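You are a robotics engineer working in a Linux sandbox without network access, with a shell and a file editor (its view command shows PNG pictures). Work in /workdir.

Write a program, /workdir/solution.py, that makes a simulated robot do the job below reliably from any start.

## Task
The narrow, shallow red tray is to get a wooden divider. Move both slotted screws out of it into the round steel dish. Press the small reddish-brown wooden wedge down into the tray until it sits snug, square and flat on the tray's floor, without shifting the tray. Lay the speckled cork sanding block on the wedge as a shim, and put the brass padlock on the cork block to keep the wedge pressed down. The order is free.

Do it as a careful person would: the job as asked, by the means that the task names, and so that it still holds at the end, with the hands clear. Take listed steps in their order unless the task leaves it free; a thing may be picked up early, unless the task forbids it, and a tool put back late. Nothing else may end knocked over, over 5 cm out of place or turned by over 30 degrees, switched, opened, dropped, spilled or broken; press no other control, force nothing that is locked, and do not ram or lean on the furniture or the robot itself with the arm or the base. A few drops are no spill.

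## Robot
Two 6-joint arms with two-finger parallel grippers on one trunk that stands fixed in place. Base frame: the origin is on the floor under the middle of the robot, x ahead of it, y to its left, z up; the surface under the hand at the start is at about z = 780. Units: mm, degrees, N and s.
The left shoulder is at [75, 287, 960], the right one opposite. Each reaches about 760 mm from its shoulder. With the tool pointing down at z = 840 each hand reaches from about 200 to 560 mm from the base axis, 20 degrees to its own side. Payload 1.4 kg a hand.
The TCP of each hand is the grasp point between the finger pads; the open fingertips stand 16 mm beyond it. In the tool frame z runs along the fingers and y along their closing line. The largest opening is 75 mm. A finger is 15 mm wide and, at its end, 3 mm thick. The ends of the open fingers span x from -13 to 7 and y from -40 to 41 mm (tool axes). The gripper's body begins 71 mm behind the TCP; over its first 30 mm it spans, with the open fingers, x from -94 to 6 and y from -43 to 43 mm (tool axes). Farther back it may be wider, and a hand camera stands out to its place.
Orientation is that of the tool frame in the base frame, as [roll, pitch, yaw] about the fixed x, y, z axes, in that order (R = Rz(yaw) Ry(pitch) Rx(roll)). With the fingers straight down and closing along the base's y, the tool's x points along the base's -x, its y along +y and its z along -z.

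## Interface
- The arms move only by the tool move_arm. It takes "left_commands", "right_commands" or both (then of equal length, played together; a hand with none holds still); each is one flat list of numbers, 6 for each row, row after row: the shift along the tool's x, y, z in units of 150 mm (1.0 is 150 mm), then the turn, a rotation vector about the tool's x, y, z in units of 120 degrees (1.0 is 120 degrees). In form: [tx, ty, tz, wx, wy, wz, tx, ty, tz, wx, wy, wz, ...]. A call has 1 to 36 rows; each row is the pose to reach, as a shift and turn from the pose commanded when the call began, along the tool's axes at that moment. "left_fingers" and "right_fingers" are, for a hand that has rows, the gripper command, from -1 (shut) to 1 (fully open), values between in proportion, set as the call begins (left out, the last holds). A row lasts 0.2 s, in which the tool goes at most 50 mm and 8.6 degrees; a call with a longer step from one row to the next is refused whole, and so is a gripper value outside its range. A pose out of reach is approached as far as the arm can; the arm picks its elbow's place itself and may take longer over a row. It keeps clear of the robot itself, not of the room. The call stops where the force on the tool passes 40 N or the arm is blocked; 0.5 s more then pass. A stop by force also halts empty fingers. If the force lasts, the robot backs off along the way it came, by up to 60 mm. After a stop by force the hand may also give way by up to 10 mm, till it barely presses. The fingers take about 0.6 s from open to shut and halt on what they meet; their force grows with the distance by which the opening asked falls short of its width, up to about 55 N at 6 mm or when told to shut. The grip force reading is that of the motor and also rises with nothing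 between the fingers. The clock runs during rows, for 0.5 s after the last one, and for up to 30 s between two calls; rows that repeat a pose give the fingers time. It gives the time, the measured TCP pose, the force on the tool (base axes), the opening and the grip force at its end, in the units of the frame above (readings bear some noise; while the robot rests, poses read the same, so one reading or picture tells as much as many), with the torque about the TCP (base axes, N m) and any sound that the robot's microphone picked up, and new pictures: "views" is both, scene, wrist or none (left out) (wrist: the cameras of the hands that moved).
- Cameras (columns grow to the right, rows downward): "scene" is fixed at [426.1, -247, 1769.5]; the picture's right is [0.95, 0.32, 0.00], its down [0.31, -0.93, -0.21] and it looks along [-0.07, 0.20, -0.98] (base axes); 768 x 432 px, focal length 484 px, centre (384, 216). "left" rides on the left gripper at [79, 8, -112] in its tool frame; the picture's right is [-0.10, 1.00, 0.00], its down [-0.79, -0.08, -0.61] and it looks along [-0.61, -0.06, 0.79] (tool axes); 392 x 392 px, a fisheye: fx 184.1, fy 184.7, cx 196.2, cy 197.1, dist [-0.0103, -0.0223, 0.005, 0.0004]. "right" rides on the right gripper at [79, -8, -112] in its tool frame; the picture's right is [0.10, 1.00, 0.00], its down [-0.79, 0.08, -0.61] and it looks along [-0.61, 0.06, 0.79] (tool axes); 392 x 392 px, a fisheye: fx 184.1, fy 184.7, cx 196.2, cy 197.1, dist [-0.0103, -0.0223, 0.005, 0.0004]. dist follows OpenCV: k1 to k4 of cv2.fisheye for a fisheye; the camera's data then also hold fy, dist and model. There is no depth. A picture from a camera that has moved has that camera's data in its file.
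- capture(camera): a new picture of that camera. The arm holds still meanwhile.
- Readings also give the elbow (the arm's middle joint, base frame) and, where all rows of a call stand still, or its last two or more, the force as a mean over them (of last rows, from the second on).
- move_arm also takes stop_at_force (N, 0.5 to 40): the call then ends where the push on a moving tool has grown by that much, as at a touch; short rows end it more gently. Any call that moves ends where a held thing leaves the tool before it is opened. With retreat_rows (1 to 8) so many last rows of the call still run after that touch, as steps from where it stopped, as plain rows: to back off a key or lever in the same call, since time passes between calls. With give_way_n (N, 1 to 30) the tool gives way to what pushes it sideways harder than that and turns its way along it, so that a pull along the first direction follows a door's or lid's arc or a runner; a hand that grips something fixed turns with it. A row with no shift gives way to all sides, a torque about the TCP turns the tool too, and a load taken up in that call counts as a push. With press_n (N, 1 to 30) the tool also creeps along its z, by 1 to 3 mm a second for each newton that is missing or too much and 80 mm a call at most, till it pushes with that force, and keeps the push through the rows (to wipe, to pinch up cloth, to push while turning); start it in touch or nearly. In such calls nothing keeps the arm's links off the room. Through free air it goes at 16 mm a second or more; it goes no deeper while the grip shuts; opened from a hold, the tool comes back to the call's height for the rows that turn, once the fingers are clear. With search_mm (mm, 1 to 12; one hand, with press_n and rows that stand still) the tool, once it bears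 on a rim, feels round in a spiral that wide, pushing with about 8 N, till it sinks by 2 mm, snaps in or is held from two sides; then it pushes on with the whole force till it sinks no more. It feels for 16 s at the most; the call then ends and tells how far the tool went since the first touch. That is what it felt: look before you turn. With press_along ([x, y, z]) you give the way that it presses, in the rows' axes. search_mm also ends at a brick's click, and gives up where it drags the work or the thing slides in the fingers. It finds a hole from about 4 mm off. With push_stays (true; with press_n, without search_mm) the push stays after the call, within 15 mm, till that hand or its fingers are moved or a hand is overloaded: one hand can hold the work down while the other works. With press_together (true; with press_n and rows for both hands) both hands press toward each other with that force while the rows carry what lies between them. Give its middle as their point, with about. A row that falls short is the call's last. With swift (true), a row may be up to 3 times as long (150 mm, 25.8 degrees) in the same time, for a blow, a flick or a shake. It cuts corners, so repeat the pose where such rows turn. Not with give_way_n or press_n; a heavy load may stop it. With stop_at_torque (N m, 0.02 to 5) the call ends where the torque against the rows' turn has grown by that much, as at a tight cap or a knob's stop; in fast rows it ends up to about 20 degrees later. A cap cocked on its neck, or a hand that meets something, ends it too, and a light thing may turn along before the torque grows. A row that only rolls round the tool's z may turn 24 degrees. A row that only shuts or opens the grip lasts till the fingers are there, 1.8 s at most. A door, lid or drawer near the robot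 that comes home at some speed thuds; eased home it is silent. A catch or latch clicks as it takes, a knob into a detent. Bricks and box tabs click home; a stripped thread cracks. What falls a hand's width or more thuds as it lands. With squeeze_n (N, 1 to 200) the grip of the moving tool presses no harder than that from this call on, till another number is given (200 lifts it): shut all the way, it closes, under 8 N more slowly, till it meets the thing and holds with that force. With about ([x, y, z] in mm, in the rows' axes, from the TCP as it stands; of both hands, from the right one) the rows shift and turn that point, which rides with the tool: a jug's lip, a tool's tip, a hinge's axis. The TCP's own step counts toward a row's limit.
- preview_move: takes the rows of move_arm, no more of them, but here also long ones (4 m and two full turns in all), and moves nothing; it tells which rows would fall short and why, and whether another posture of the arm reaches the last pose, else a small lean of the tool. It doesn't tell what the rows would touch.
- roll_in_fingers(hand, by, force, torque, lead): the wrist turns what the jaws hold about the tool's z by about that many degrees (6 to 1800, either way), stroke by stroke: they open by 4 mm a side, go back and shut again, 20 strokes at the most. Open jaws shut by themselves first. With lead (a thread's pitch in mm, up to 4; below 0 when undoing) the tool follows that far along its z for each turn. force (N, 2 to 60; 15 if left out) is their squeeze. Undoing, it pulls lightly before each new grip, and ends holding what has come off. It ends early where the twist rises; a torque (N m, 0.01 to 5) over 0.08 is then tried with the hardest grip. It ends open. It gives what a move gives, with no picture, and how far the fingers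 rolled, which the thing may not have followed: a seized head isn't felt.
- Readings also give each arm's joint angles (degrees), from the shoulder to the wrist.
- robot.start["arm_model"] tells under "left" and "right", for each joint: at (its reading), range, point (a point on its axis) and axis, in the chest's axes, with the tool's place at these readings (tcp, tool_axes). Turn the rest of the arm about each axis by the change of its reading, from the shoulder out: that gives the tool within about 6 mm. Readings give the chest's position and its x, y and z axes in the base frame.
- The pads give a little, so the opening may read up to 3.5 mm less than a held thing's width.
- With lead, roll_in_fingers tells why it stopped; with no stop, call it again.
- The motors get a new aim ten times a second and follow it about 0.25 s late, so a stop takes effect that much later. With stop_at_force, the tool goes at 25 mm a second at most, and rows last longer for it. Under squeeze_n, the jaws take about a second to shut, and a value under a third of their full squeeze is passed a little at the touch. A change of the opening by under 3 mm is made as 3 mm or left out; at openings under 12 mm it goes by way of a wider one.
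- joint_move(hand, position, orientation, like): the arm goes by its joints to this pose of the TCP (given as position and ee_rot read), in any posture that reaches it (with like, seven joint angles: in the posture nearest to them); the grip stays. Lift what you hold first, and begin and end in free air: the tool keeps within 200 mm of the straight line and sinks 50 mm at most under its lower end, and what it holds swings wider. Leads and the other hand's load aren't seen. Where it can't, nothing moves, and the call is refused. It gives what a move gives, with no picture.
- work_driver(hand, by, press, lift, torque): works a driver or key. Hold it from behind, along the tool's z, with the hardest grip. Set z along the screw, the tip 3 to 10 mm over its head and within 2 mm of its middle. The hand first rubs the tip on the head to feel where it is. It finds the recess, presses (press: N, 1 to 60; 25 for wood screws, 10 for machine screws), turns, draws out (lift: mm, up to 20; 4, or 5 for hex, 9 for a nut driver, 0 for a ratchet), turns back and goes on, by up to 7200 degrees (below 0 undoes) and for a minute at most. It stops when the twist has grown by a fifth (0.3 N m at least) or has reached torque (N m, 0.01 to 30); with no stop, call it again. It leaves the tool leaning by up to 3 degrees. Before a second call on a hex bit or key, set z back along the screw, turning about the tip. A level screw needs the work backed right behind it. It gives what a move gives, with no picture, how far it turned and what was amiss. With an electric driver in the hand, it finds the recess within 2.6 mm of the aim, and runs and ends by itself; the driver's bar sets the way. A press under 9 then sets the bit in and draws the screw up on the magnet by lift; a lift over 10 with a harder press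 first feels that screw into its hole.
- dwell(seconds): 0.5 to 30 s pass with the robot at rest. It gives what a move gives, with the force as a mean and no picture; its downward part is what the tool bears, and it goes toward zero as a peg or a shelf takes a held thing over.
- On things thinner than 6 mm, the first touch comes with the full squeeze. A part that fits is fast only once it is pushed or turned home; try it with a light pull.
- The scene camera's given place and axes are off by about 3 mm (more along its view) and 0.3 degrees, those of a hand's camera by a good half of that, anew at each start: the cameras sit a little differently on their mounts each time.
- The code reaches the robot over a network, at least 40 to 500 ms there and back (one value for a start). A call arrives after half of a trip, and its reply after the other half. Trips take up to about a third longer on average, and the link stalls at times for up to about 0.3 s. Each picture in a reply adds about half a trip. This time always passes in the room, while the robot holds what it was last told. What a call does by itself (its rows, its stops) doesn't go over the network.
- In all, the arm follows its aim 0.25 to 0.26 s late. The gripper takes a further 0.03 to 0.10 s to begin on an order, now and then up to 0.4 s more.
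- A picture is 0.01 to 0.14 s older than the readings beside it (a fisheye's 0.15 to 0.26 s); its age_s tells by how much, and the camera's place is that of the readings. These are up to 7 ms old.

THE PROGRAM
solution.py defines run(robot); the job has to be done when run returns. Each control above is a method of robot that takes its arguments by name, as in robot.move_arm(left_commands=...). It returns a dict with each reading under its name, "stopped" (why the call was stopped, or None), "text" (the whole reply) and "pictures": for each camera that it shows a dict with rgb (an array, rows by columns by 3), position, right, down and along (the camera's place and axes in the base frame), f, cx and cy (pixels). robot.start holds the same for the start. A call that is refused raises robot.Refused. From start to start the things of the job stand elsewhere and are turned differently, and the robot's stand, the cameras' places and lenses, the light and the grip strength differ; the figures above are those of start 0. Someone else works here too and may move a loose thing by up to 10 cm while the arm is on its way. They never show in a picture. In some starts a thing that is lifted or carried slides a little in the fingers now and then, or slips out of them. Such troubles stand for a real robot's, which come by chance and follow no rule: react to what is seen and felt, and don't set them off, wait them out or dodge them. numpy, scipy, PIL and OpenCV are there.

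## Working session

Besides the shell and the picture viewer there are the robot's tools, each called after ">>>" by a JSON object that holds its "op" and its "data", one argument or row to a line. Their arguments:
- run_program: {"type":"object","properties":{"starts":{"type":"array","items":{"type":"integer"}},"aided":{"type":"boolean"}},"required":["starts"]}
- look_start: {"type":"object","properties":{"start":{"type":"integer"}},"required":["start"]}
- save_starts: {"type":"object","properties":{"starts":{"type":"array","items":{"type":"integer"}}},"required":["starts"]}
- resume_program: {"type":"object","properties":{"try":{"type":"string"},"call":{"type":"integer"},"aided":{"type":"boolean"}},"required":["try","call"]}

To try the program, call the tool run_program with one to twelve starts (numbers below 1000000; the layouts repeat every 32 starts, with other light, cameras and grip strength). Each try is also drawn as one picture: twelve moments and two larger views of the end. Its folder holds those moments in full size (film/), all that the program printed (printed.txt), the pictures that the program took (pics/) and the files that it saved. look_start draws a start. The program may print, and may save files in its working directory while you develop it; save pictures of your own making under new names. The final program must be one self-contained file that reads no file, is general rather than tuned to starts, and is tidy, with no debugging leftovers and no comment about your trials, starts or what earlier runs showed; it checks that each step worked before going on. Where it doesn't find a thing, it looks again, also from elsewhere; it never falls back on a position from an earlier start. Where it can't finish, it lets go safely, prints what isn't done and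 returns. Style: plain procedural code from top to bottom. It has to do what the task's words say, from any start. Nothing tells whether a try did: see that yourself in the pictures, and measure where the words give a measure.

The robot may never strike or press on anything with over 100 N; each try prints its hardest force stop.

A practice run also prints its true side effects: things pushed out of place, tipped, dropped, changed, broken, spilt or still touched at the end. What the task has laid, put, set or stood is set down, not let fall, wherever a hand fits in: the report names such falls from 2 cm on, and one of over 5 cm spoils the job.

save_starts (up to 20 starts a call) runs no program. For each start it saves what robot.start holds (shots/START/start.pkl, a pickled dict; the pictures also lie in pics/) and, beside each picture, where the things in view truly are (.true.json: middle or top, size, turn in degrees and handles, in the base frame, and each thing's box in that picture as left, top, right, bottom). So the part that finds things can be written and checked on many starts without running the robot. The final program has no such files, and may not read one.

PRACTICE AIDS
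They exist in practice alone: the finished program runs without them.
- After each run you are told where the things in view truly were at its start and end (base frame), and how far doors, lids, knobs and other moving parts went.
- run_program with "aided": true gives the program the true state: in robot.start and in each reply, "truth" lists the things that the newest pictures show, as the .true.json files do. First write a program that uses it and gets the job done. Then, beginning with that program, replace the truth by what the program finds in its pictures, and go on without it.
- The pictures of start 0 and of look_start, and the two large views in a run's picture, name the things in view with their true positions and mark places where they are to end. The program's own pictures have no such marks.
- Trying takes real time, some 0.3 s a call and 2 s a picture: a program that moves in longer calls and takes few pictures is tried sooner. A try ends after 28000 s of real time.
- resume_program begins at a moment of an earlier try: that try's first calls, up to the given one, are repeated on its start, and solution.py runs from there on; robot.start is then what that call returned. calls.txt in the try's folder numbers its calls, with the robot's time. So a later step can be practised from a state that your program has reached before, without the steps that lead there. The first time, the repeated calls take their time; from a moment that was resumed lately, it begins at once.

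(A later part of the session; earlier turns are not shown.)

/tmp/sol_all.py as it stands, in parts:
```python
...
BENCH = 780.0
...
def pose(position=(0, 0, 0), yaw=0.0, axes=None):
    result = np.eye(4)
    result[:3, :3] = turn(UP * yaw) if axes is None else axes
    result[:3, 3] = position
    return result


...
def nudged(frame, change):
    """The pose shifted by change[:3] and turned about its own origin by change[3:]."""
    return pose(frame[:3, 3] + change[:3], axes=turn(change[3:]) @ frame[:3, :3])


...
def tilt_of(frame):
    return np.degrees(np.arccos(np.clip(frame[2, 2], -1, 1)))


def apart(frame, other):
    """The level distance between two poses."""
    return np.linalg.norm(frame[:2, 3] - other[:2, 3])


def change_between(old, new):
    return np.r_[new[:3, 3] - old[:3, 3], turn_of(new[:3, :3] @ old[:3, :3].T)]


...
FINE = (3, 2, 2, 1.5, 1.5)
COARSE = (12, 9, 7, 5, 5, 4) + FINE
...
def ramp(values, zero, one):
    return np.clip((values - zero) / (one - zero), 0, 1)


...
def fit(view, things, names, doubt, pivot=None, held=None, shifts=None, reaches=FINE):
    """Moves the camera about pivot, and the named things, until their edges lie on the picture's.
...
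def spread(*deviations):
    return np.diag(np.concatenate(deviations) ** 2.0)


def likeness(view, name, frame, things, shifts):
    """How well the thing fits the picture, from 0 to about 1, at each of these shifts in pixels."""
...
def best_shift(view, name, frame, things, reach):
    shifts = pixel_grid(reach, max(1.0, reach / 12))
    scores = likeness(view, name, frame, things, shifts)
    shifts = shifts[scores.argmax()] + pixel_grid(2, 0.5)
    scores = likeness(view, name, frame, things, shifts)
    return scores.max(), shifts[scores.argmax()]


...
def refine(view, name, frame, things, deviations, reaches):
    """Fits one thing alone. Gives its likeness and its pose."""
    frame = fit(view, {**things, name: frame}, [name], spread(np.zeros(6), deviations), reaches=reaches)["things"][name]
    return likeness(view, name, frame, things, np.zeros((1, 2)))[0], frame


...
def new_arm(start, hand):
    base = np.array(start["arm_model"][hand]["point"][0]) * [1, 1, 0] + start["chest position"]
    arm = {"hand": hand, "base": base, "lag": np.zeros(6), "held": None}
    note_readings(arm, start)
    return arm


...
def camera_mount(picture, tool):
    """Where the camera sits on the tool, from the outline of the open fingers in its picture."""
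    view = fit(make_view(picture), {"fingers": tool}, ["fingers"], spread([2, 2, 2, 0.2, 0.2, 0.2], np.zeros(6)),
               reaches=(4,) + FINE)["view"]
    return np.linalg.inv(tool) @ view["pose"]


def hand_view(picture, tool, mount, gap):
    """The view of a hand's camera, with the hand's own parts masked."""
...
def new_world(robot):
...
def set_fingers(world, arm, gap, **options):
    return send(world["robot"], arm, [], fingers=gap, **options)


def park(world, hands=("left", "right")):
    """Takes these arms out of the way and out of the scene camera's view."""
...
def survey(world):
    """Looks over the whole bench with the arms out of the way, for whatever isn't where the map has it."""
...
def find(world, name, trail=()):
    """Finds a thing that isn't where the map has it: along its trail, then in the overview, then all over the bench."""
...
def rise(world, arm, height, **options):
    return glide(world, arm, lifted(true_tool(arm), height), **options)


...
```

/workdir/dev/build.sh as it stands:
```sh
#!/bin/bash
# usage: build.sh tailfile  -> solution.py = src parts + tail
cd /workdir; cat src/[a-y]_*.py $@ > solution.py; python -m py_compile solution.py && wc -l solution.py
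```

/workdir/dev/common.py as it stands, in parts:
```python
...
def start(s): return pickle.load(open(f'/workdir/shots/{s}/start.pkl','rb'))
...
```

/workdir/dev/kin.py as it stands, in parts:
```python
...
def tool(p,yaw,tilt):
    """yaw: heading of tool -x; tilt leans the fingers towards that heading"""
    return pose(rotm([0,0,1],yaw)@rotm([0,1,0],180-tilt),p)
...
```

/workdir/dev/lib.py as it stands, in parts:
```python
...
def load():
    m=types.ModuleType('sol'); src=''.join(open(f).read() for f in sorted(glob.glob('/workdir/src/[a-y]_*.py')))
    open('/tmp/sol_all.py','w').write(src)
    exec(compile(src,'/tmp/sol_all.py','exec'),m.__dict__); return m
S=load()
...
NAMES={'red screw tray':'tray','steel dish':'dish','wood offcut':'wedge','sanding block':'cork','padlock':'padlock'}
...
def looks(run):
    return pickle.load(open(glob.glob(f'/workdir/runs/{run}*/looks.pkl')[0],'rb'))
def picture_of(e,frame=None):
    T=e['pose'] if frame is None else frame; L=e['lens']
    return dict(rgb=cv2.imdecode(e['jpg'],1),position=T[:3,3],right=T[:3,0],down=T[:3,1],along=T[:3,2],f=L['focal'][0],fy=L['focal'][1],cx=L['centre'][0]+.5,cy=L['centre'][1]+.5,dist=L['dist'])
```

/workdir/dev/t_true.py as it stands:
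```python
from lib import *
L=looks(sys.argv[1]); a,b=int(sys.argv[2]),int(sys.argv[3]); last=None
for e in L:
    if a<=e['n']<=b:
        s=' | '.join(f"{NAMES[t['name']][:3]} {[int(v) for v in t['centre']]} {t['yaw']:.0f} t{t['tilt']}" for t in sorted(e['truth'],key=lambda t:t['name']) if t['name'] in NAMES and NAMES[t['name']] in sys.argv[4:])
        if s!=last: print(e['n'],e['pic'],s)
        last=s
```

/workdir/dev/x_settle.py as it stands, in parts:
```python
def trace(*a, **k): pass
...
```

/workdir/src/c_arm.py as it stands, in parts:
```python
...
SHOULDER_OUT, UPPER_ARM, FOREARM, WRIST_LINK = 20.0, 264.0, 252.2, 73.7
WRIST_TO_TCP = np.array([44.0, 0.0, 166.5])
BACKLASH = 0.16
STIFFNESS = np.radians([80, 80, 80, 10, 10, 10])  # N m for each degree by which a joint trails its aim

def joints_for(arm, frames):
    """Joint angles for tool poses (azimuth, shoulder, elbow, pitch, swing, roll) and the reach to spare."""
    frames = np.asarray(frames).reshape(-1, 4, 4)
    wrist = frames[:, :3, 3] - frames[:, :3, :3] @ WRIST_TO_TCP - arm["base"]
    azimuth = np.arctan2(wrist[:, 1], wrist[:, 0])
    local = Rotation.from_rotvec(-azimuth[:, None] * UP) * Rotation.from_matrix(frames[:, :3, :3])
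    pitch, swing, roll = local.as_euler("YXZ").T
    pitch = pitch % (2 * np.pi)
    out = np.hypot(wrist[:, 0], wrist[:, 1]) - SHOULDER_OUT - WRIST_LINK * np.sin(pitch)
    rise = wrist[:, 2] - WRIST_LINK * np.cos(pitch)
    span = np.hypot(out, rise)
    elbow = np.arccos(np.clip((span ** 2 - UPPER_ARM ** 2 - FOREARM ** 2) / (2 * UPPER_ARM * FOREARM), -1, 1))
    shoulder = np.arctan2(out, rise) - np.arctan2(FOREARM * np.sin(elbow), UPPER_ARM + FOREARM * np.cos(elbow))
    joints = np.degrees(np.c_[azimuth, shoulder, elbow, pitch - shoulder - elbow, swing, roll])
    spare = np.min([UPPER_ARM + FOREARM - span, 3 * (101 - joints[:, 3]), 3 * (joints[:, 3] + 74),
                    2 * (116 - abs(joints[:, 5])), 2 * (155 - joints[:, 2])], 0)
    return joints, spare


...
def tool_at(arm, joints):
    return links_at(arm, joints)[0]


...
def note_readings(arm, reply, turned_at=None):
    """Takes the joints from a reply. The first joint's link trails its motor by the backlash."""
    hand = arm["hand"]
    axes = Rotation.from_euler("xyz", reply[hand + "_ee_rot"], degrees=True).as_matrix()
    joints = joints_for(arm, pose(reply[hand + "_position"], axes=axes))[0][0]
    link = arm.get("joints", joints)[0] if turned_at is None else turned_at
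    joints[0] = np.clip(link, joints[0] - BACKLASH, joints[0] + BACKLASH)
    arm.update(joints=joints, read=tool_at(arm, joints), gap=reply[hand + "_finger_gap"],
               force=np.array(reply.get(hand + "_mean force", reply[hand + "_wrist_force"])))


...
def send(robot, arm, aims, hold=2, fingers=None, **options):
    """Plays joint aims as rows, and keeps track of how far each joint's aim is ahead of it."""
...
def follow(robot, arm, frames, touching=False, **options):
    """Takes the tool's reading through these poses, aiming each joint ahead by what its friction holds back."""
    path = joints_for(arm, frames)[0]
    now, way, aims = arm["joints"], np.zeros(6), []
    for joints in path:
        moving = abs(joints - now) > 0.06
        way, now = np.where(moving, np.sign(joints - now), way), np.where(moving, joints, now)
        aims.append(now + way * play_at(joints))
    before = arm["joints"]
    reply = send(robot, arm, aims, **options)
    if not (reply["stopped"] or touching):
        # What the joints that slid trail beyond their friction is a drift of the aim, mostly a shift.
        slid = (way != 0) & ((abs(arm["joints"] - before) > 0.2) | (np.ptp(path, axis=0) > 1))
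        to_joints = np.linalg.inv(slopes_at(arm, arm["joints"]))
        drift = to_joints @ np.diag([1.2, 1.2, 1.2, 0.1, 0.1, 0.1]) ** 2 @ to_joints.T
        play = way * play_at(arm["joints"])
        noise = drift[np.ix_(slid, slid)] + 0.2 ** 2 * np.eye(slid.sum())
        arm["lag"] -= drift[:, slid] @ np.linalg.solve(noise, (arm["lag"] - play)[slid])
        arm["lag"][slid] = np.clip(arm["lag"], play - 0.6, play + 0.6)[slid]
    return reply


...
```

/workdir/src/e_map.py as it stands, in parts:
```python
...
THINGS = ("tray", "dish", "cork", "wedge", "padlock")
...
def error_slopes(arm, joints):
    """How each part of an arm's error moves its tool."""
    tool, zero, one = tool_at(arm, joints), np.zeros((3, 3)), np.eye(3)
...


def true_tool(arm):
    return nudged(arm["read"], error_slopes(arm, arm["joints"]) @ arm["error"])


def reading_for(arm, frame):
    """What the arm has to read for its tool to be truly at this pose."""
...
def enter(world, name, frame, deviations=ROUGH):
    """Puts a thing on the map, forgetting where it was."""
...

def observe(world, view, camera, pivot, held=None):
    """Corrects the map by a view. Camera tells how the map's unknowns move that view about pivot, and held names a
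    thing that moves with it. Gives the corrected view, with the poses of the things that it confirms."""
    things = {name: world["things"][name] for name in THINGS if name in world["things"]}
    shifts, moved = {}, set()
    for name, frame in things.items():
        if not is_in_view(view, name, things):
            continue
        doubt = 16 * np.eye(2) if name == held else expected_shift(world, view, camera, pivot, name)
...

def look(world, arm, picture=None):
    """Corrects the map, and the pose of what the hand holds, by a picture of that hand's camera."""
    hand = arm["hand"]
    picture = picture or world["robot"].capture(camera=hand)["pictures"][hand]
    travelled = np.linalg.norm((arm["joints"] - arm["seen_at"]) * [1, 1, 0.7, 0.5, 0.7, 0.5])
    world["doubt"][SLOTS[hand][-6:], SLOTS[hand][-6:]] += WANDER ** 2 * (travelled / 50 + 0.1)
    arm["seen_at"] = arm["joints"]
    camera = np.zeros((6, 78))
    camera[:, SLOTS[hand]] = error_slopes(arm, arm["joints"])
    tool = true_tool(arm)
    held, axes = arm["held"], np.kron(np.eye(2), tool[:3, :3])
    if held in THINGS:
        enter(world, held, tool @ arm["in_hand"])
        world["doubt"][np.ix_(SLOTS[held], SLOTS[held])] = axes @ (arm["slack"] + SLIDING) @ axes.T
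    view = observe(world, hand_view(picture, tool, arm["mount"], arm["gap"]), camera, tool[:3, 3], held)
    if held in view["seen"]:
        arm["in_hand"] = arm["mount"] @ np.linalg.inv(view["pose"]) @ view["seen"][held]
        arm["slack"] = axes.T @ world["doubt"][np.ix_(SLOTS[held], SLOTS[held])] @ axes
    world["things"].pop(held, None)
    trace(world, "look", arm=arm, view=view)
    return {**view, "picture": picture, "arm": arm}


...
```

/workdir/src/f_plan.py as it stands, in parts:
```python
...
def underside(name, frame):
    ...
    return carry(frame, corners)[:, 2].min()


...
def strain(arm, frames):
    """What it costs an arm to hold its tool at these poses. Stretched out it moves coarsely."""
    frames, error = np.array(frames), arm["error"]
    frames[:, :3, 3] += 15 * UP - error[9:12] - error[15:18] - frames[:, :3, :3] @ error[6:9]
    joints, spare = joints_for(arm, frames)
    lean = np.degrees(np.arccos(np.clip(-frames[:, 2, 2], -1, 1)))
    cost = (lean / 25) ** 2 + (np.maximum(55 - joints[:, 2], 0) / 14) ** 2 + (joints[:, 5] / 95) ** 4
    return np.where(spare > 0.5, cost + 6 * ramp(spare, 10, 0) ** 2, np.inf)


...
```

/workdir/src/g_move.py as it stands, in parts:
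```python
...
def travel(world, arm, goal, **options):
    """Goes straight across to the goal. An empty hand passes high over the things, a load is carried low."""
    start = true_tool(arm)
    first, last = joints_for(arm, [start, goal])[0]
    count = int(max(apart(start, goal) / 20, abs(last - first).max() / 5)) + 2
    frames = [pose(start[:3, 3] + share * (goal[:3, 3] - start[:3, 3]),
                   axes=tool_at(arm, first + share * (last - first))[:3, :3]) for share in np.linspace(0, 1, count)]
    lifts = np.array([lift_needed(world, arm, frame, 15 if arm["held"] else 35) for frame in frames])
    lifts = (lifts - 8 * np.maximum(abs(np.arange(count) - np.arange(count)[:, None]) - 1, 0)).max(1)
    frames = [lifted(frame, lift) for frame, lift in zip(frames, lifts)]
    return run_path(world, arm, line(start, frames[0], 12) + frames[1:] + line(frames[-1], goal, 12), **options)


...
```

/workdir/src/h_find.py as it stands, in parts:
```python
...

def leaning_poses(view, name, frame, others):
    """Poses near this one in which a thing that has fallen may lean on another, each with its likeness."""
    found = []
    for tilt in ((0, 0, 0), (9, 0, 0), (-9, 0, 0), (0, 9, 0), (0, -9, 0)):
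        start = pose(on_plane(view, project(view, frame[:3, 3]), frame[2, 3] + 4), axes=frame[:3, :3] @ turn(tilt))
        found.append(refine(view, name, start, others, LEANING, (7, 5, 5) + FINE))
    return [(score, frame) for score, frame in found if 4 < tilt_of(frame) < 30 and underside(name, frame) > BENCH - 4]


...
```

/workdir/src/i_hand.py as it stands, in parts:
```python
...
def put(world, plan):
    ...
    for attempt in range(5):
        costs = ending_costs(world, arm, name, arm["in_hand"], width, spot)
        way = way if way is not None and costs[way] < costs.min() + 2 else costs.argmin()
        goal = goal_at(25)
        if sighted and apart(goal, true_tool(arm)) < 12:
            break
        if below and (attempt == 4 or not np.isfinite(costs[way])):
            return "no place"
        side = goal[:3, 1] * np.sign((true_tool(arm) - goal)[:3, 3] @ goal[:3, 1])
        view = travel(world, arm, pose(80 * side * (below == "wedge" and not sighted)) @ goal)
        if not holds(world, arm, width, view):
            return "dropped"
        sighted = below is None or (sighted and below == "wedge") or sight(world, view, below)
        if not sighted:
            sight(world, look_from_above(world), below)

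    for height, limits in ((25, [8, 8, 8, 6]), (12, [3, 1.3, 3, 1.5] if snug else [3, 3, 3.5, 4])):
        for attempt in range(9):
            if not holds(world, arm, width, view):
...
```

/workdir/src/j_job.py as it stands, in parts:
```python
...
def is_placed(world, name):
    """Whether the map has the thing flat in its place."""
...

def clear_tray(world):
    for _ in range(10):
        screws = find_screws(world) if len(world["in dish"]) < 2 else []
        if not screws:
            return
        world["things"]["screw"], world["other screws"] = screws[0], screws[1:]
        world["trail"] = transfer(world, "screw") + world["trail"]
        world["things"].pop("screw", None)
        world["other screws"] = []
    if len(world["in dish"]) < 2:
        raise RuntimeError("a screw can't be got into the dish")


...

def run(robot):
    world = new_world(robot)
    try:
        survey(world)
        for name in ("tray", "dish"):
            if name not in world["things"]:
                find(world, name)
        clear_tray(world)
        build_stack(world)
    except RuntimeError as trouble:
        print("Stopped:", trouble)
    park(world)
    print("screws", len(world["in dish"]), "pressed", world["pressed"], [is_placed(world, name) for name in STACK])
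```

>>> {"op": "run_program", "data": {
  "starts": [14],
  "aided": true
}}

```text
start 14: the program ran to its end; ended at 153 s after 81 calls; force stops 0; side effects: none; picture: runs/015_start14/film.png
truly, at the start (base frame, mm): slotted screw middle [521.0, -143.0, 791.0], turned 45.0 degrees; steel dish middle [535.0, 37.0, 790.0], turned 95.0 degrees; slotted screw middle [553.0, -112.0, 791.0], turned 45.0 degrees; wood offcut middle [352.0, -197.0, 789.0], turned -4.0 degrees; screw tray top [535.0, -129.0, 784.0], turned 45.0 degrees; sanding block middle [383.0, -312.0, 795.0], turned -59.0 degrees; padlock middle [325.0, 34.0, 787.0], turned 28.0 degrees; stay nut middle [518.0, 25.0, 788.0], turned 120.0 degrees; stay nut middle [533.0, 58.0, 788.0], turned 95.0 degrees; red screw tray middle [535.0, -129.0, 786.0], turned 45.0 degrees; stay nut middle [554.0, 28.0, 788.0], turned 145.0 degrees; middle bench drawer middle [440.0, 10.0, 650.0], slid to 0.0 (shut 0.0, open 328.0); hardwood block middle [640.0, -435.0, 805.0], turned -177.0 degrees; right bench drawer middle [440.0, -484.0, 650.0], slid to 0.0 (shut 0.0, open 328.0); punch middle [660.0, -535.0, 791.0], turned -3.0 degrees
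truly, at the end (base frame, mm): slotted screw middle [521.0, -143.0, 791.0], turned 45.0 degrees; steel dish middle [535.0, 37.0, 790.0], turned 95.0 degrees; slotted screw middle [553.0, -112.0, 791.0], turned 45.0 degrees; wood offcut middle [352.0, -197.0, 789.0], turned -4.0 degrees; screw tray top [535.0, -129.0, 784.0], turned 45.0 degrees; sanding block middle [383.0, -312.0, 795.0], turned -59.0 degrees; padlock middle [325.0, 34.0, 787.0], turned 28.0 degrees; red screw tray middle [535.0, -129.0, 786.0], turned 45.0 degrees; hardwood block middle [640.0, -435.0, 805.0], turned -177.0 degrees; stay nut middle [518.0, 25.0, 788.0], turned 120.0 degrees; stay nut middle [554.0, 28.0, 788.0], turned 145.0 degrees; stay nut middle [533.0, 58.0, 788.0], turned 95.0 degrees; right bench drawer middle [440.0, -484.0, 650.0], slid to 0.0 (shut 0.0, open 328.0); middle bench drawer middle [440.0, 10.0, 650.0], slid to 0.0 (shut 0.0, open 328.0); punch middle [660.0, -535.0, 791.0], turned -3.0 degrees; key plate middle [760.0, -395.0, 782.0], turned -168.0 degrees
truly, parts that move: middle bench drawer slides from 0 (shut) to 328 (open) mm: 0 at the start, 0 to 0 on the way, 0 at the end; right bench drawer slides from 0 (shut) to 328 (open) mm: 0 at the start, 0 to 0 on the way, 0 at the end
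['stopped', 'text', 'taken', 'truth', 'pictures']
home 10 3.4s None miss [-1.   0.5 -0.8] elbow 95.1 F [-0.6 -1.   1.2] [-0.1  1.  -0.1] [-0.2  1.  -0.1] [-0.2  1.1 -0.2]
to 40 13 4.0s None miss [-0.7  0.2 -1.5] elbow 40.1 F [-5.3 -0.2 -0.8] [ 0.1 -1.5 -0. ] [ 0.1 -1.6 -0. ] [ 0.2 -1.6 -0. ]
down 2 1.8s None miss [ 0.2 -0.   2.5] elbow 44.7 F [8.1 0.8 1.1] [ 0.  -0.2 -0. ] [-0.1 -0.2 -0. ] [-0.1 -0.2 -0. ]
home 12 3.7s None miss [ 1.6  0.1 -1.7] elbow 94.9 F [ 4.1  0.2 -0.2] [-0.2  0.4 -0. ] [-0.2  0.4 -0. ] [-0.3  0.3 -0. ]
to 28 15 4.4s None miss [-2.   0.6  0.7] elbow 27.9 F [-9.2 -0.8 -2.2] [-0.   0.4  0. ] [-0.   0.4  0. ] [-0.   0.5 -0.1]
down 3 2.0s None miss [ 0.5 -0.2  1.4] elbow 33.8 F [9.2 1.  1.7] [ 0.  -0.1 -0. ] [ 0.  -0.1 -0. ] [-0.1 -0.1  0.1]
home 14 4.2s None miss [ 0.6  0.6 -1.7] elbow 95.2 F [ 6.1  0.9 -0. ] [-0.  -0.4 -0.1] [-0.  -0.5 -0.1] [-0.1 -0.5 -0.1]
to 20 17 4.7s None miss [-0.9 -0.9 -8. ] elbow 21.3 F [0.2 0.2 0. ] [-0.   0.4  0. ] [-0.1  0.4  0. ] [-0.1  0.4  0. ]
down 3 1.9s None miss [-1.2 -0.3  2.3] elbow 29.5 F [6.8 0.1 0.8] [ 0.  -0.6  0.1] [ 0.  -0.6  0.1] [ 0.  -0.6  0.2]
home 15 4.3s None miss [2.4 1.1 1.4] elbow 94.4 F [ 5.3  0.7 -0.1] [ 0.1 -0.8 -0.1] [ 0.  -0.8 -0.1] [-0.1 -0.9 -0.1]
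to 12 18 5.1s None miss [-1.2 -0.9 -9.7] elbow 10.4 F [2.5 0.1 0.4] [-1.1  0.7 -2.6] [-1.2  0.7 -2.6] [-1.2  0.7 -2.6]
down 4 2.3s None miss [-2.3 -0.3  8.8] elbow 24.6 F [-2.3  0.  -1.2] [ 0.1 -0.2 -0.2] [ 0.1 -0.2 -0.1] [ 0.2 -0.2  0. ]
home 16 4.6s None miss [3.1 0.9 0.7] elbow 94.7 F [5.8 0.1 0. ] [-0.1  0.8 -0.1] [-0.2  0.8 -0.1] [-0.2  0.8 -0.1]
to 6 19 5.2s None miss [ 1.7 -0.  -5.4] elbow 0.0 F [-0.8  0.1  0.5] [ -2.2  -0.7 -16. ] [ -2.2  -0.7 -15.9] [ -2.2  -0.7 -15.8]
down 5 2.4s None miss [ 1.9  0.1 27.4] elbow 18.9 F [-5.1 -0.2 -1.7] [ 0.7 -0.9  1.2] [ 0.8 -0.9  1.4] [ 0.9 -0.9  1.5]
home 17 4.8s None miss [4.9 1.  1.9] elbow 94.4 F [ 4.8 -0.2 -0. ] [-0.1  0.2  0. ] [-0.2  0.2  0. ] [-0.3  0.2  0. ]
```

```bash
cd /workdir/dev && python - <<'E'
from lib import *
st=pickle.load(open('/workdir/shots/0/start.pkl','rb'))
for h in ('left','right'): print(st['arm_model'][h]['range'], st['arm_model'][h]['at'], S.new_arm(st,h)['joints'])
E
for s in 18 19; do W=200 ./lg 014_start$s "STOP|GRIP|SOUND|OUTCOME"; done; python t_true.py 014_start18 54 58 cork;  python t_true.py 014_start18 79 84 padlock; python t_true.py 014_start19 29 34 wedge; python t_true.py 014_start19 70 75 padlock; grep -n "joints_for" ../src/*.py | cut -c1-170
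```

```text
[[-148.0, 173.0], [-88.0, 118.0], [0.0, 0.0], [2.0, 175.0], [-88.0, 88.0], [2.0, 178.0], [-118.0, 118.0]] [42.25, 13.11, 0.0, 87.27, 79.23, 89.53, 42.05] [-42.28  13.13  73.47  93.     0.45 -42.08]
[[-148.0, 173.0], [-88.0, 118.0], [0.0, 0.0], [2.0, 175.0], [-88.0, 88.0], [2.0, 178.0], [-118.0, 118.0]] [11.36, 7.01, 0.0, 89.75, 82.91, 89.45, 11.35] [11.32  7.   76.   96.68 -0.55 11.32]
8 GRIP gap 8.6
15 OUTCOME {name: screw, outcome: placed}
21 GRIP gap 8.6
28 OUTCOME {name: screw, outcome: placed}
35 GRIP gap 44.6
43 OUTCOME {name: wedge, outcome: placed}
55 GRIP gap 61.4
57 STOPPED stopped in row 8 (right hand): the held thing left the tool; the commanded pose is now the measured one
60 OUTCOME {name: cork, outcome: dropped}
65 GRIP gap 61.4
73 OUTCOME {name: cork, outcome: placed}
80 GRIP gap 39.6
82 STOPPED stopped in row 5 (left hand): the held thing left the tool; the commanded pose is now the measured one
85 OUTCOME {name: padlock, outcome: dropped}
90 GRIP gap 39.6
104 OUTCOME {name: padlock, outcome: placed}
8 GRIP gap 8.9
15 OUTCOME {name: screw, outcome: placed}
20 GRIP gap 8.2
27 OUTCOME {name: screw, outcome: placed}
31 GRIP gap 44.6
32 STOPPED stopped in row 6 (right hand): the held thing left the tool; the commanded pose is now the measured one
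35 OUTCOME {name: wedge, outcome: dropped}
40 GRIP gap 44.6
47 OUTCOME {name: wedge, outcome: placed}
59 GRIP gap 61.4
67 OUTCOME {name: cork, outcome: placed}
71 GRIP gap 39.6
73 STOPPED stopped in row 11 (right hand): the held thing left the tool; the commanded pose is now the measured one
76 OUTCOME {name: padlock, outcome: dropped}
81 GRIP gap 39.6
91 OUTCOME {name: padlock, outcome: placed}
54 45 cor [577, -178, 795] 76 t0
56 46 cor [574, -178, 812] 76 t0
57 47 cor [579, -156, 795] 71 t0
79 64 pad [415, 137, 787] 137 t0
81 65 pad [409, 141, 803] 138 t1
82 66 pad [403, 146, 787] 134 t0
29 25 wed [350, -69, 789] -48 t0
32 27 wed [356, -62, 789] -41 t0
70 56 pad [373, 74, 787] 100 t0
72 57 pad [371, 70, 800] 100 t1
73 58 pad [404, -26, 787] 142 t0
../src/c_arm.py:11:def joints_for(arm, frames):
../src/c_arm.py:66:    joints = joints_for(arm, pose(reply[hand + "_position"], axes=axes))[0][0]
../src/c_arm.py:108:    path = joints_for(arm, frames)[0]
../src/e_map.py:46:        error = error_slopes(arm, joints_for(arm, reading)[0][0]) @ arm["error"]
../src/f_plan.py:76:    joints, spare = joints_for(arm, frames)
../src/g_move.py:43:    first, last = joints_for(arm, [start, goal])[0]
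```

```bash
cd /workdir && cp -r src /tmp/src_014 && python - <<'E'
import re
def sub(f,a,b,n=1):
    s=open(f).read(); assert s.count(a)>=1,(f,a); open(f,'w').write(s.replace(a,b) if n==0 else s.replace(a,b,n))
f='src/c_arm.py'
sub(f,'''BACKLASH = 0.16
''','''LOWEST, HIGHEST = np.array([[-140, -80, 15, -74, -85, -116], [165, 110, 155, 101, 85, 116]])
BACKLASH = 0.16
''')
sub(f,'''(azimuth, shoulder, elbow, pitch, swing, roll) and the reach to spare."""''','''(azimuth, shoulder, elbow, pitch, swing, roll)."""''')
sub(f,'''    joints = np.degrees(np.c_[azimuth, shoulder, elbow, pitch - shoulder - elbow, swing, roll])
    spare = np.min([UPPER_ARM + FOREARM - span, 3 * (101 - joints[:, 3]), 3 * (joints[:, 3] + 74),
                    2 * (116 - abs(joints[:, 5])), 2 * (155 - joints[:, 2])], 0)
    return joints, spare
''','''    return np.degrees(np.c_[azimuth, shoulder, elbow, pitch - shoulder - elbow, swing, roll])


def spare_of(joints):
    """How far joint angles keep from the arm's limits, roughly in mm at the tool."""
    return (np.minimum(joints - LOWEST, HIGHEST - joints) * [3, 3, 0.8, 3, 3, 2]).min(-1)


def within_limits(joints):
    """The nearest joint angles that the arm can hold. With its elbow straight it would settle slowly, or jam."""
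    bend = np.maximum(LOWEST[2] - joints[:, 2], 0)
    return np.clip(joints + np.outer(bend, [0, -0.49, 1, -0.51, 0, 0]), LOWEST, HIGHEST)
''')
sub(f,'axes=axes))[0][0]','axes=axes))[0]')
sub(f,'''    path = joints_for(arm, frames)[0]
''','''    path = within_limits(joints_for(arm, frames))
''')
sub(f,'''    reply = send(robot, arm, aims, **options)
''','''    reply = send(robot, arm, aims, hold=2 if path[-4:, 2].min() > 25 else 6, **options)
''')
f='src/e_map.py'
sub(f,'joints_for(arm, reading)[0][0]','joints_for(arm, reading)[0]')
sub(f,'''def true_tool(arm):
    return nudged(arm["read"], error_slopes(arm, arm["joints"]) @ arm["error"])
''','''def true_tool(arm, joints=None):
    """Where the tool truly is, now or at these readings of the joints."""
    joints = arm["joints"] if joints is None else joints
    return nudged(tool_at(arm, joints), error_slopes(arm, joints) @ arm["error"])
''')
f='src/f_plan.py'
sub(f,'''    joints, spare = joints_for(arm, frames)
    lean =''','''    joints = joints_for(arm, frames) - error[:6]
    spare = spare_of(joints)
    lean =''')
sub(f,'''    return np.where(spare > 0.5, cost + 6 * ramp(spare, 10, 0) ** 2, np.inf)''','''    cost += (np.maximum(joints[:, 3] - 75, 0) / 10) ** 2 + 6 * ramp(spare, 10, 0) ** 2
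    return np.where(spare > 0, cost, np.inf)''')
f='src/g_move.py'
sub(f,'''    """Goes straight across to the goal. An empty hand passes high over the things, a load is carried low."""
    start = true_tool(arm)
    first, last = joints_for(arm, [start, goal])[0]
    count = int(max(apart(start, goal) / 20, abs(last - first).max() / 5)) + 2
    frames = [pose(start[:3, 3] + share * (goal[:3, 3] - start[:3, 3]),
                   axes=tool_at(arm, first + share * (last - first))[:3, :3]) for share in np.linspace(0, 1, count)]
''','''    """Goes straight across to the goal, or swings there by the joints if the straight way is out of reach.
    An empty hand passes high over the things, a load is carried low."""
    start, last = true_tool(arm), joints_for(arm, reading_for(arm, goal))[0]
    count = int(max(apart(start, goal) / 20, abs(last - arm["joints"]).max() / 5)) + 2
    swung = np.array([true_tool(arm, joints) for joints in np.linspace(arm["joints"], last, count)])
    frames = swung.copy()
    frames[:, :3, 3] = np.linspace(start[:3, 3], goal[:3, 3], count)
    spare = spare_of(joints_for(arm, [reading_for(arm, frame) for frame in frames]))
    if spare.min() < min(spare[0], spare[-1], 20) - 2:
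        frames[:, :2, 3] = swung[:, :2, 3]
''')
f='src/i_hand.py'
sub(f,'''        side = goal[:3, 1] * np.sign((true_tool(arm) - goal)[:3, 3] @ goal[:3, 1])
        view = travel(world, arm, pose(80 * side * (below == "wedge" and not sighted)) @ goal)
''','''        if below == "wedge" and not sighted:
            sides = [pose(shift * goal[:3, 1]) @ goal for shift in (-80, 80)]
            goal = sides[np.argmin(strain(arm, sides) + [apart(side, true_tool(arm)) / 60 for side in sides])]
        view = travel(world, arm, goal)
''')
f='src/h_find.py'
sub(f,'''def leaning_poses(view, name, frame, others):''','''def leaning_poses(view, name, frame, others):''')
sub(f,'''    return [(score, frame) for score, frame in found if 4 < tilt_of(frame) < 30 and underside(name, frame) > BENCH - 4]''','''    return [(score, leaning) for score, leaning in found
            if 4 < tilt_of(leaning) < 30 and underside(name, leaning) > underside(name, frame) - 3]''')
E
grep -n '"read"' src/*.py dev/x_trace.py | cut -c1-160
cat > dev/t_slide.py <<'E'
from lib import *
import time
R={v:k for k,v in NAMES.items()}
def slid(view,name,frame,tool,things):
    axes=np.kron(np.eye(2),tool[:3,:3]); doubt=np.zeros((12,12)); doubt[6:,6:]=axes@S.spread([4,.5,4,1,6,1.5])@axes.T
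    out=[]
    for angle in (0,-12,12,-24,24):
        start=S.nudged(frame,np.r_[0,0,0,angle*tool[:3,1]])
        r=S.fit(view,{**things,name:start},[name],doubt,shifts={name:S.best_shift(view,name,start,things,14)[1]},reaches=S.COARSE)
        out.append((r['met'][name][0],r['things'][name],S.likeness(view,name,r['things'][name],things,np.zeros((1,2)))[0]))
    return out
for d in sorted(sum([glob.glob(f'/workdir/runs/{r}_start*') for r in sys.argv[1:]],[])):
    L=pickle.load(open(d+'/looks.pkl','rb')); out=[]
    for e in L:
        h=e['held']
        if h not in R or e['gap']<20: continue
        t=[t for t in e['truth'] or [] if t['name']==R[h]]
        if not t: continue
        t=t[0]; tool=e['pose']@np.linalg.inv(e['mount']); T=tool@e['in_hand']
        v=S.hand_view(picture_of(e),tool,e['mount'],e['gap']); things={n:f for n,f in e['things'].items() if n in S.THINGS}
        m0=S.fit(v,{**things,h:T},[h],S.spread(np.zeros(6),[.7,.7,.7,.5,.5,.5]))['met'][h][0]
        if m0>0.85: continue
        l0=S.likeness(v,h,T,things,np.zeros((1,2)))[0]
        tr=slid(v,h,T,tool,things); m,B,l=max(tr,key=lambda x:x[0])
        if m>m0+.08: out.append(f"{e['n']}{h[0]} {m0:.2f}>{m:.2f} L{l0:.2f}>{l:.2f} t{t['tilt']}:{S.tilt_of(T):.0f}>{S.tilt_of(B):.0f} z{T[2,3]-t['centre'][2]:.0f}>{B[2,3]-t['centre'][2]:.0f};")
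    if out: print(d.split('/')[-1],*out[:5])
E
cd dev; time python t_slide.py 013 014
```

```text
src/e_map.py:27:        arm.update(mount=camera_mount(start["pictures"][hand], arm["read"]), error=np.zeros(21), seen_at=arm["joints"])
013_start10 69p 0.61>0.84 L0.83>0.73 t0:0>25 z2>-2; 70p 0.67>0.90 L0.83>0.73 t2:0>11 z1>-1;
013_start11 37w 0.70>0.83 L0.84>0.76 t1:0>3 z-1>-1; 39w 0.64>0.88 L0.67>0.80 t1:1>3 z-1>-1; 55c 0.65>0.81 L0.60>0.68 t1:1>2 z-0>1; 56c 0.63>0.73 L0.65>0.70 t0:1>2 z-1>0; 58c 0.82>0.91 L0.75>0.81 t1:1>1 z-0>0;
013_start4 57w 0.70>0.87 L0.67>0.60 t1:0>2 z0>1; 77c 0.60>0.83 L0.70>0.68 t1:1>0 z-2>0; 78c 0.79>0.93 L0.74>0.78 t1:1>2 z-0>1; 79c 0.67>0.89 L0.78>0.80 t1:1>2 z-1>1; 80c 0.77>0.93 L0.73>0.77 t1:1>2 z1>2;
013_start5 32w 0.74>0.83 L0.91>0.90 t0:1>2 z1>-0; 65p 0.63>0.93 L0.89>0.72 t1:1>18 z-0>-4;
013_start6 34w 0.83>0.91 L0.83>0.81 t0:1>2 z-1>-2;
013_start8 67p 0.60>1.00 L0.80>0.60 t1:0>26 z2>5; 68p 0.57>1.00 L0.80>0.52 t1:0>22 z0>3; 70p 0.82>0.96 L0.81>0.76 t2:0>24 z1>-1;
013_start9 61c 0.78>0.89 L0.76>0.78 t1:0>2 z1>-1; 64c 0.83>0.92 L0.82>0.82 t2:0>1 z1>0;
014_start12 116w 0.64>0.78 L0.81>0.81 t4:4>4 z-0>-1; 139c 0.75>0.95 L0.80>0.91 t0:0>0 z-0>-0;
014_start13 84c 0.80>0.90 L0.79>0.83 t0:1>2 z1>1; 86c 0.79>0.87 L0.73>0.77 t1:1>1 z-2>-1; 99p 0.73>0.87 L0.67>0.59 t2:1>3 z1>2; 104p 0.73>0.99 L0.49>0.56 t3:1>23 z0>-4; 106p 0.45>0.96 L0.39>0.52 t2:1>22 z-0>-5;
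014_start14 35w 0.81>0.92 L0.93>0.93 t3:1>1 z-3>-2; 69c 0.76>0.87 L0.81>0.81 t1:0>0 z0>0; 101c 0.76>0.85 L0.74>0.75 t0:0>1 z-1>-1;
014_start16 59c 0.54>0.75 L0.57>0.63 t1:1>2 z-3>-4; 60c 0.72>0.82 L0.74>0.75 t1:1>2 z-2>-2; 81c 0.78>0.92 L0.75>0.81 t3:0>1 z1>0; 128c 0.78>0.87 L0.86>0.83 t1:1>1 z1>2; 132c 0.73>0.91 L0.85>0.85 t1:0>2 z0>1;
014_start17 61c 0.74>0.90 L0.81>0.82 t2:1>2 z-1>1; 62c 0.74>0.89 L0.87>0.90 t1:1>2 z-2>-0; 64c 0.83>0.99 L0.90>0.91 t1:0>1 z-1>-0;
014_start18 56c 0.71>0.80 L0.70>0.71 t0:2>2 z1>1; 57c 0.31>0.50 L0.04>-0.03 t0:6>17 z42>42; 81p 0.83>0.91 L0.60>0.50 t1:4>7 z1>0; 91p 0.77>0.90 L0.43>0.67 t1:2>16 z2>-7; 92p 0.56>0.83 L0.58>0.58 t2:1>5 z-1>-2;
014_start19 44w 0.83>1.00 L0.82>0.81 t2:0>25 z-2>1; 60c 0.77>0.90 L0.87>0.86 t1:1>1 z0>-0; 83p 0.81>0.91 L0.79>0.71 t4:1>27 z-0>-4; 87p 0.82>0.97 L0.82>0.78 t5:1>13 z-0>-1; 88p 0.79>0.97 L0.81>0.78 t5:2>13 z-1>-2;
014_start9 46w 0.67>0.92 L0.56>0.83 t18:1>19 z5>1; 47w 0.67>0.95 L0.61>0.83 t18:1>19 z5>1; 81p 0.79>0.91 L0.75>0.67 t1:0>7 z1>-1; 86p 0.81>0.99 L0.76>0.76 t2:1>3 z2>0; 87p 0.81>0.97 L0.73>0.78 t1:0>12 z2>-0;
real	0m37.128s
user	0m35.389s
sys	0m1.717s
```

```bash
cd /workdir && python - <<'E'
def sub(f,a,b):
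    s=open(f).read(); assert s.count(a)==1,(f,a); open(f,'w').write(s.replace(a,b))
f='src/e_map.py'
sub(f,'''def look(world, arm, picture=None):''','''def notice_slide(world, arm, view):
    """Looks whether the held thing has slid far along the pads, or turned between them."""
    name, tool = arm["held"], true_tool(arm)
    frame, things = tool @ arm["in_hand"], {other: world["things"][other] for other in THINGS if other in world["things"]}
    score = refine(view, name, frame, things, np.ones(6), FINE)[0]
    if score < 0.75:
        starts = [nudged(frame, np.r_[0, 0, 0, angle * tool[:3, 1]]) for angle in (0, -12, 12, -24, 24)]
        best, slid = max((refine(view, name, start, things, np.full(6, 3), COARSE) for start in starts), key=lambda trial: trial[0])
        if best > max(score + 0.15, 0.65):
            trace(world, "slid", score=score, best=best, change=change_between(frame, slid))
            arm.update(in_hand=np.linalg.inv(tool) @ slid, slack=spread(np.full(6, 2)))


def look(world, arm, picture=None):''')
sub(f,'''    if held in THINGS:
        enter(world, held, tool @ arm["in_hand"])''','''    view = hand_view(picture, tool, arm["mount"], arm["gap"])
    if held in ("wedge", "cork"):
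        notice_slide(world, arm, view)
    if held in THINGS:
        enter(world, held, tool @ arm["in_hand"])''')
sub(f,'''observe(world, hand_view(picture, tool, arm["mount"], arm["gap"]), camera''','''observe(world, view, camera''')
sub(f,'''camera_mount(start["pictures"][hand], arm["read"])''','''camera_mount(start["pictures"][hand], tool_at(arm, arm["joints"]))''')
sub('src/c_arm.py','''read=tool_at(arm, joints), ''','')
E
cat > dev/t_slide.py <<'E'
from lib import *
R={v:k for k,v in NAMES.items()}
for d in sorted(sum([glob.glob(f'/workdir/runs/{r}_start*') for r in sys.argv[1:]],[])):
    try: L=pickle.load(open(d+'/looks.pkl','rb'))
    except Exception: continue
    out=[]
    for e in L:
        h=e['held']
        if h not in ('wedge','cork') or e['gap']<20: continue
        t=[t for t in e['truth'] or [] if t['name']==R[h]]
        if not t: continue
        t=t[0]; tool=e['pose']@np.linalg.inv(e['mount']); T=tool@e['in_hand']
        v=S.hand_view(picture_of(e),tool,e['mount'],e['gap'])
        arm=dict(held=h,in_hand=e['in_hand']); S.true_tool=lambda a:tool; got=[]
        S.trace=lambda w,k,**kw: got.append(kw)
        S.notice_slide(dict(things=e['things']),arm,v); B=tool@arm['in_hand']
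        if got or t['tilt']>12: out.append(f"{e['n']}{h[0]} "+(f"L{got[0]['score']:.2f}>{got[0]['best']:.2f}" if got else '')+f" t{t['tilt']}:{S.tilt_of(T):.0f}>{S.tilt_of(B):.0f} z{T[2,3]-t['centre'][2]:.0f}>{B[2,3]-t['centre'][2]:.0f};")
    if out: print(d.split('/')[-1],*out[:6])
E
cd dev; time python t_slide.py 011 012 013 014
```

```text
014_start12 44w  t16:17>17 z6>6; 45w  t16:18>18 z4>4; 50w  t14:5>5 z23>23; 61w  t13:10>10 z-4>-4; 62w  t13:11>11 z-4>-4; 67w  t13:10>10 z-4>-4;
014_start9 46w L0.55>0.88 t18:1>20 z5>0; 47w L0.61>0.86 t18:1>19 z5>1; 48w  t13:14>14 z-1>-1;
real	0m28.932s
user	0m27.280s
sys	0m1.819s
```

```bash
cd /workdir && python - <<'E'
s=open('src/j_job.py').read()
i=s.index('def run(robot):')
s=s[:i]+'''def let_go(world):
    """Lowers what a hand still holds until it rests, opens that hand, and takes both arms away."""
    for arm in world["arms"].values():
        if arm["held"]:
            height = underside(arm["held"], true_tool(arm) @ arm["in_hand"]) - BENCH
            rise(world, arm, -height, touching=True, stop_at_force=15)
            set_fingers(world, arm, arm["gap"] + 11)
            arm["held"] = None
            rise(world, arm, 50)
    park(world)


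def report(world):
    steps = {"both screws in the dish": len(world["in dish"]) >= 2,
             "the wedge square and flat in the tray": is_placed(world, "wedge"),
             "the wedge pressed down": world["pressed"],
             "the cork block on the wedge": is_placed(world, "cork"),
             "the padlock on the cork block": is_placed(world, "padlock")}
    missing = [step for step, done in steps.items() if not done]
    print("Not done: " + "; ".join(missing) + "." if missing else "The job is done.")


def run(robot):
    world = new_world(robot)
    for step in (find_containers, clear_tray, build_stack):
        try:
            step(world)
        except (RuntimeError, robot.Refused) as trouble:
            print("Stopped:", trouble)
            break
    let_go(world)
    report(world)
'''
s=s.replace('''def clear_tray(world):''','''def find_containers(world):
    survey(world)
    for name in ("tray", "dish"):
        if name not in world["things"]:
            find(world, name)


def clear_tray(world):''')
open('src/j_job.py','w').write(s)
E
dev/build.sh dev/x_trace.py
```

```text
1698 solution.py
```

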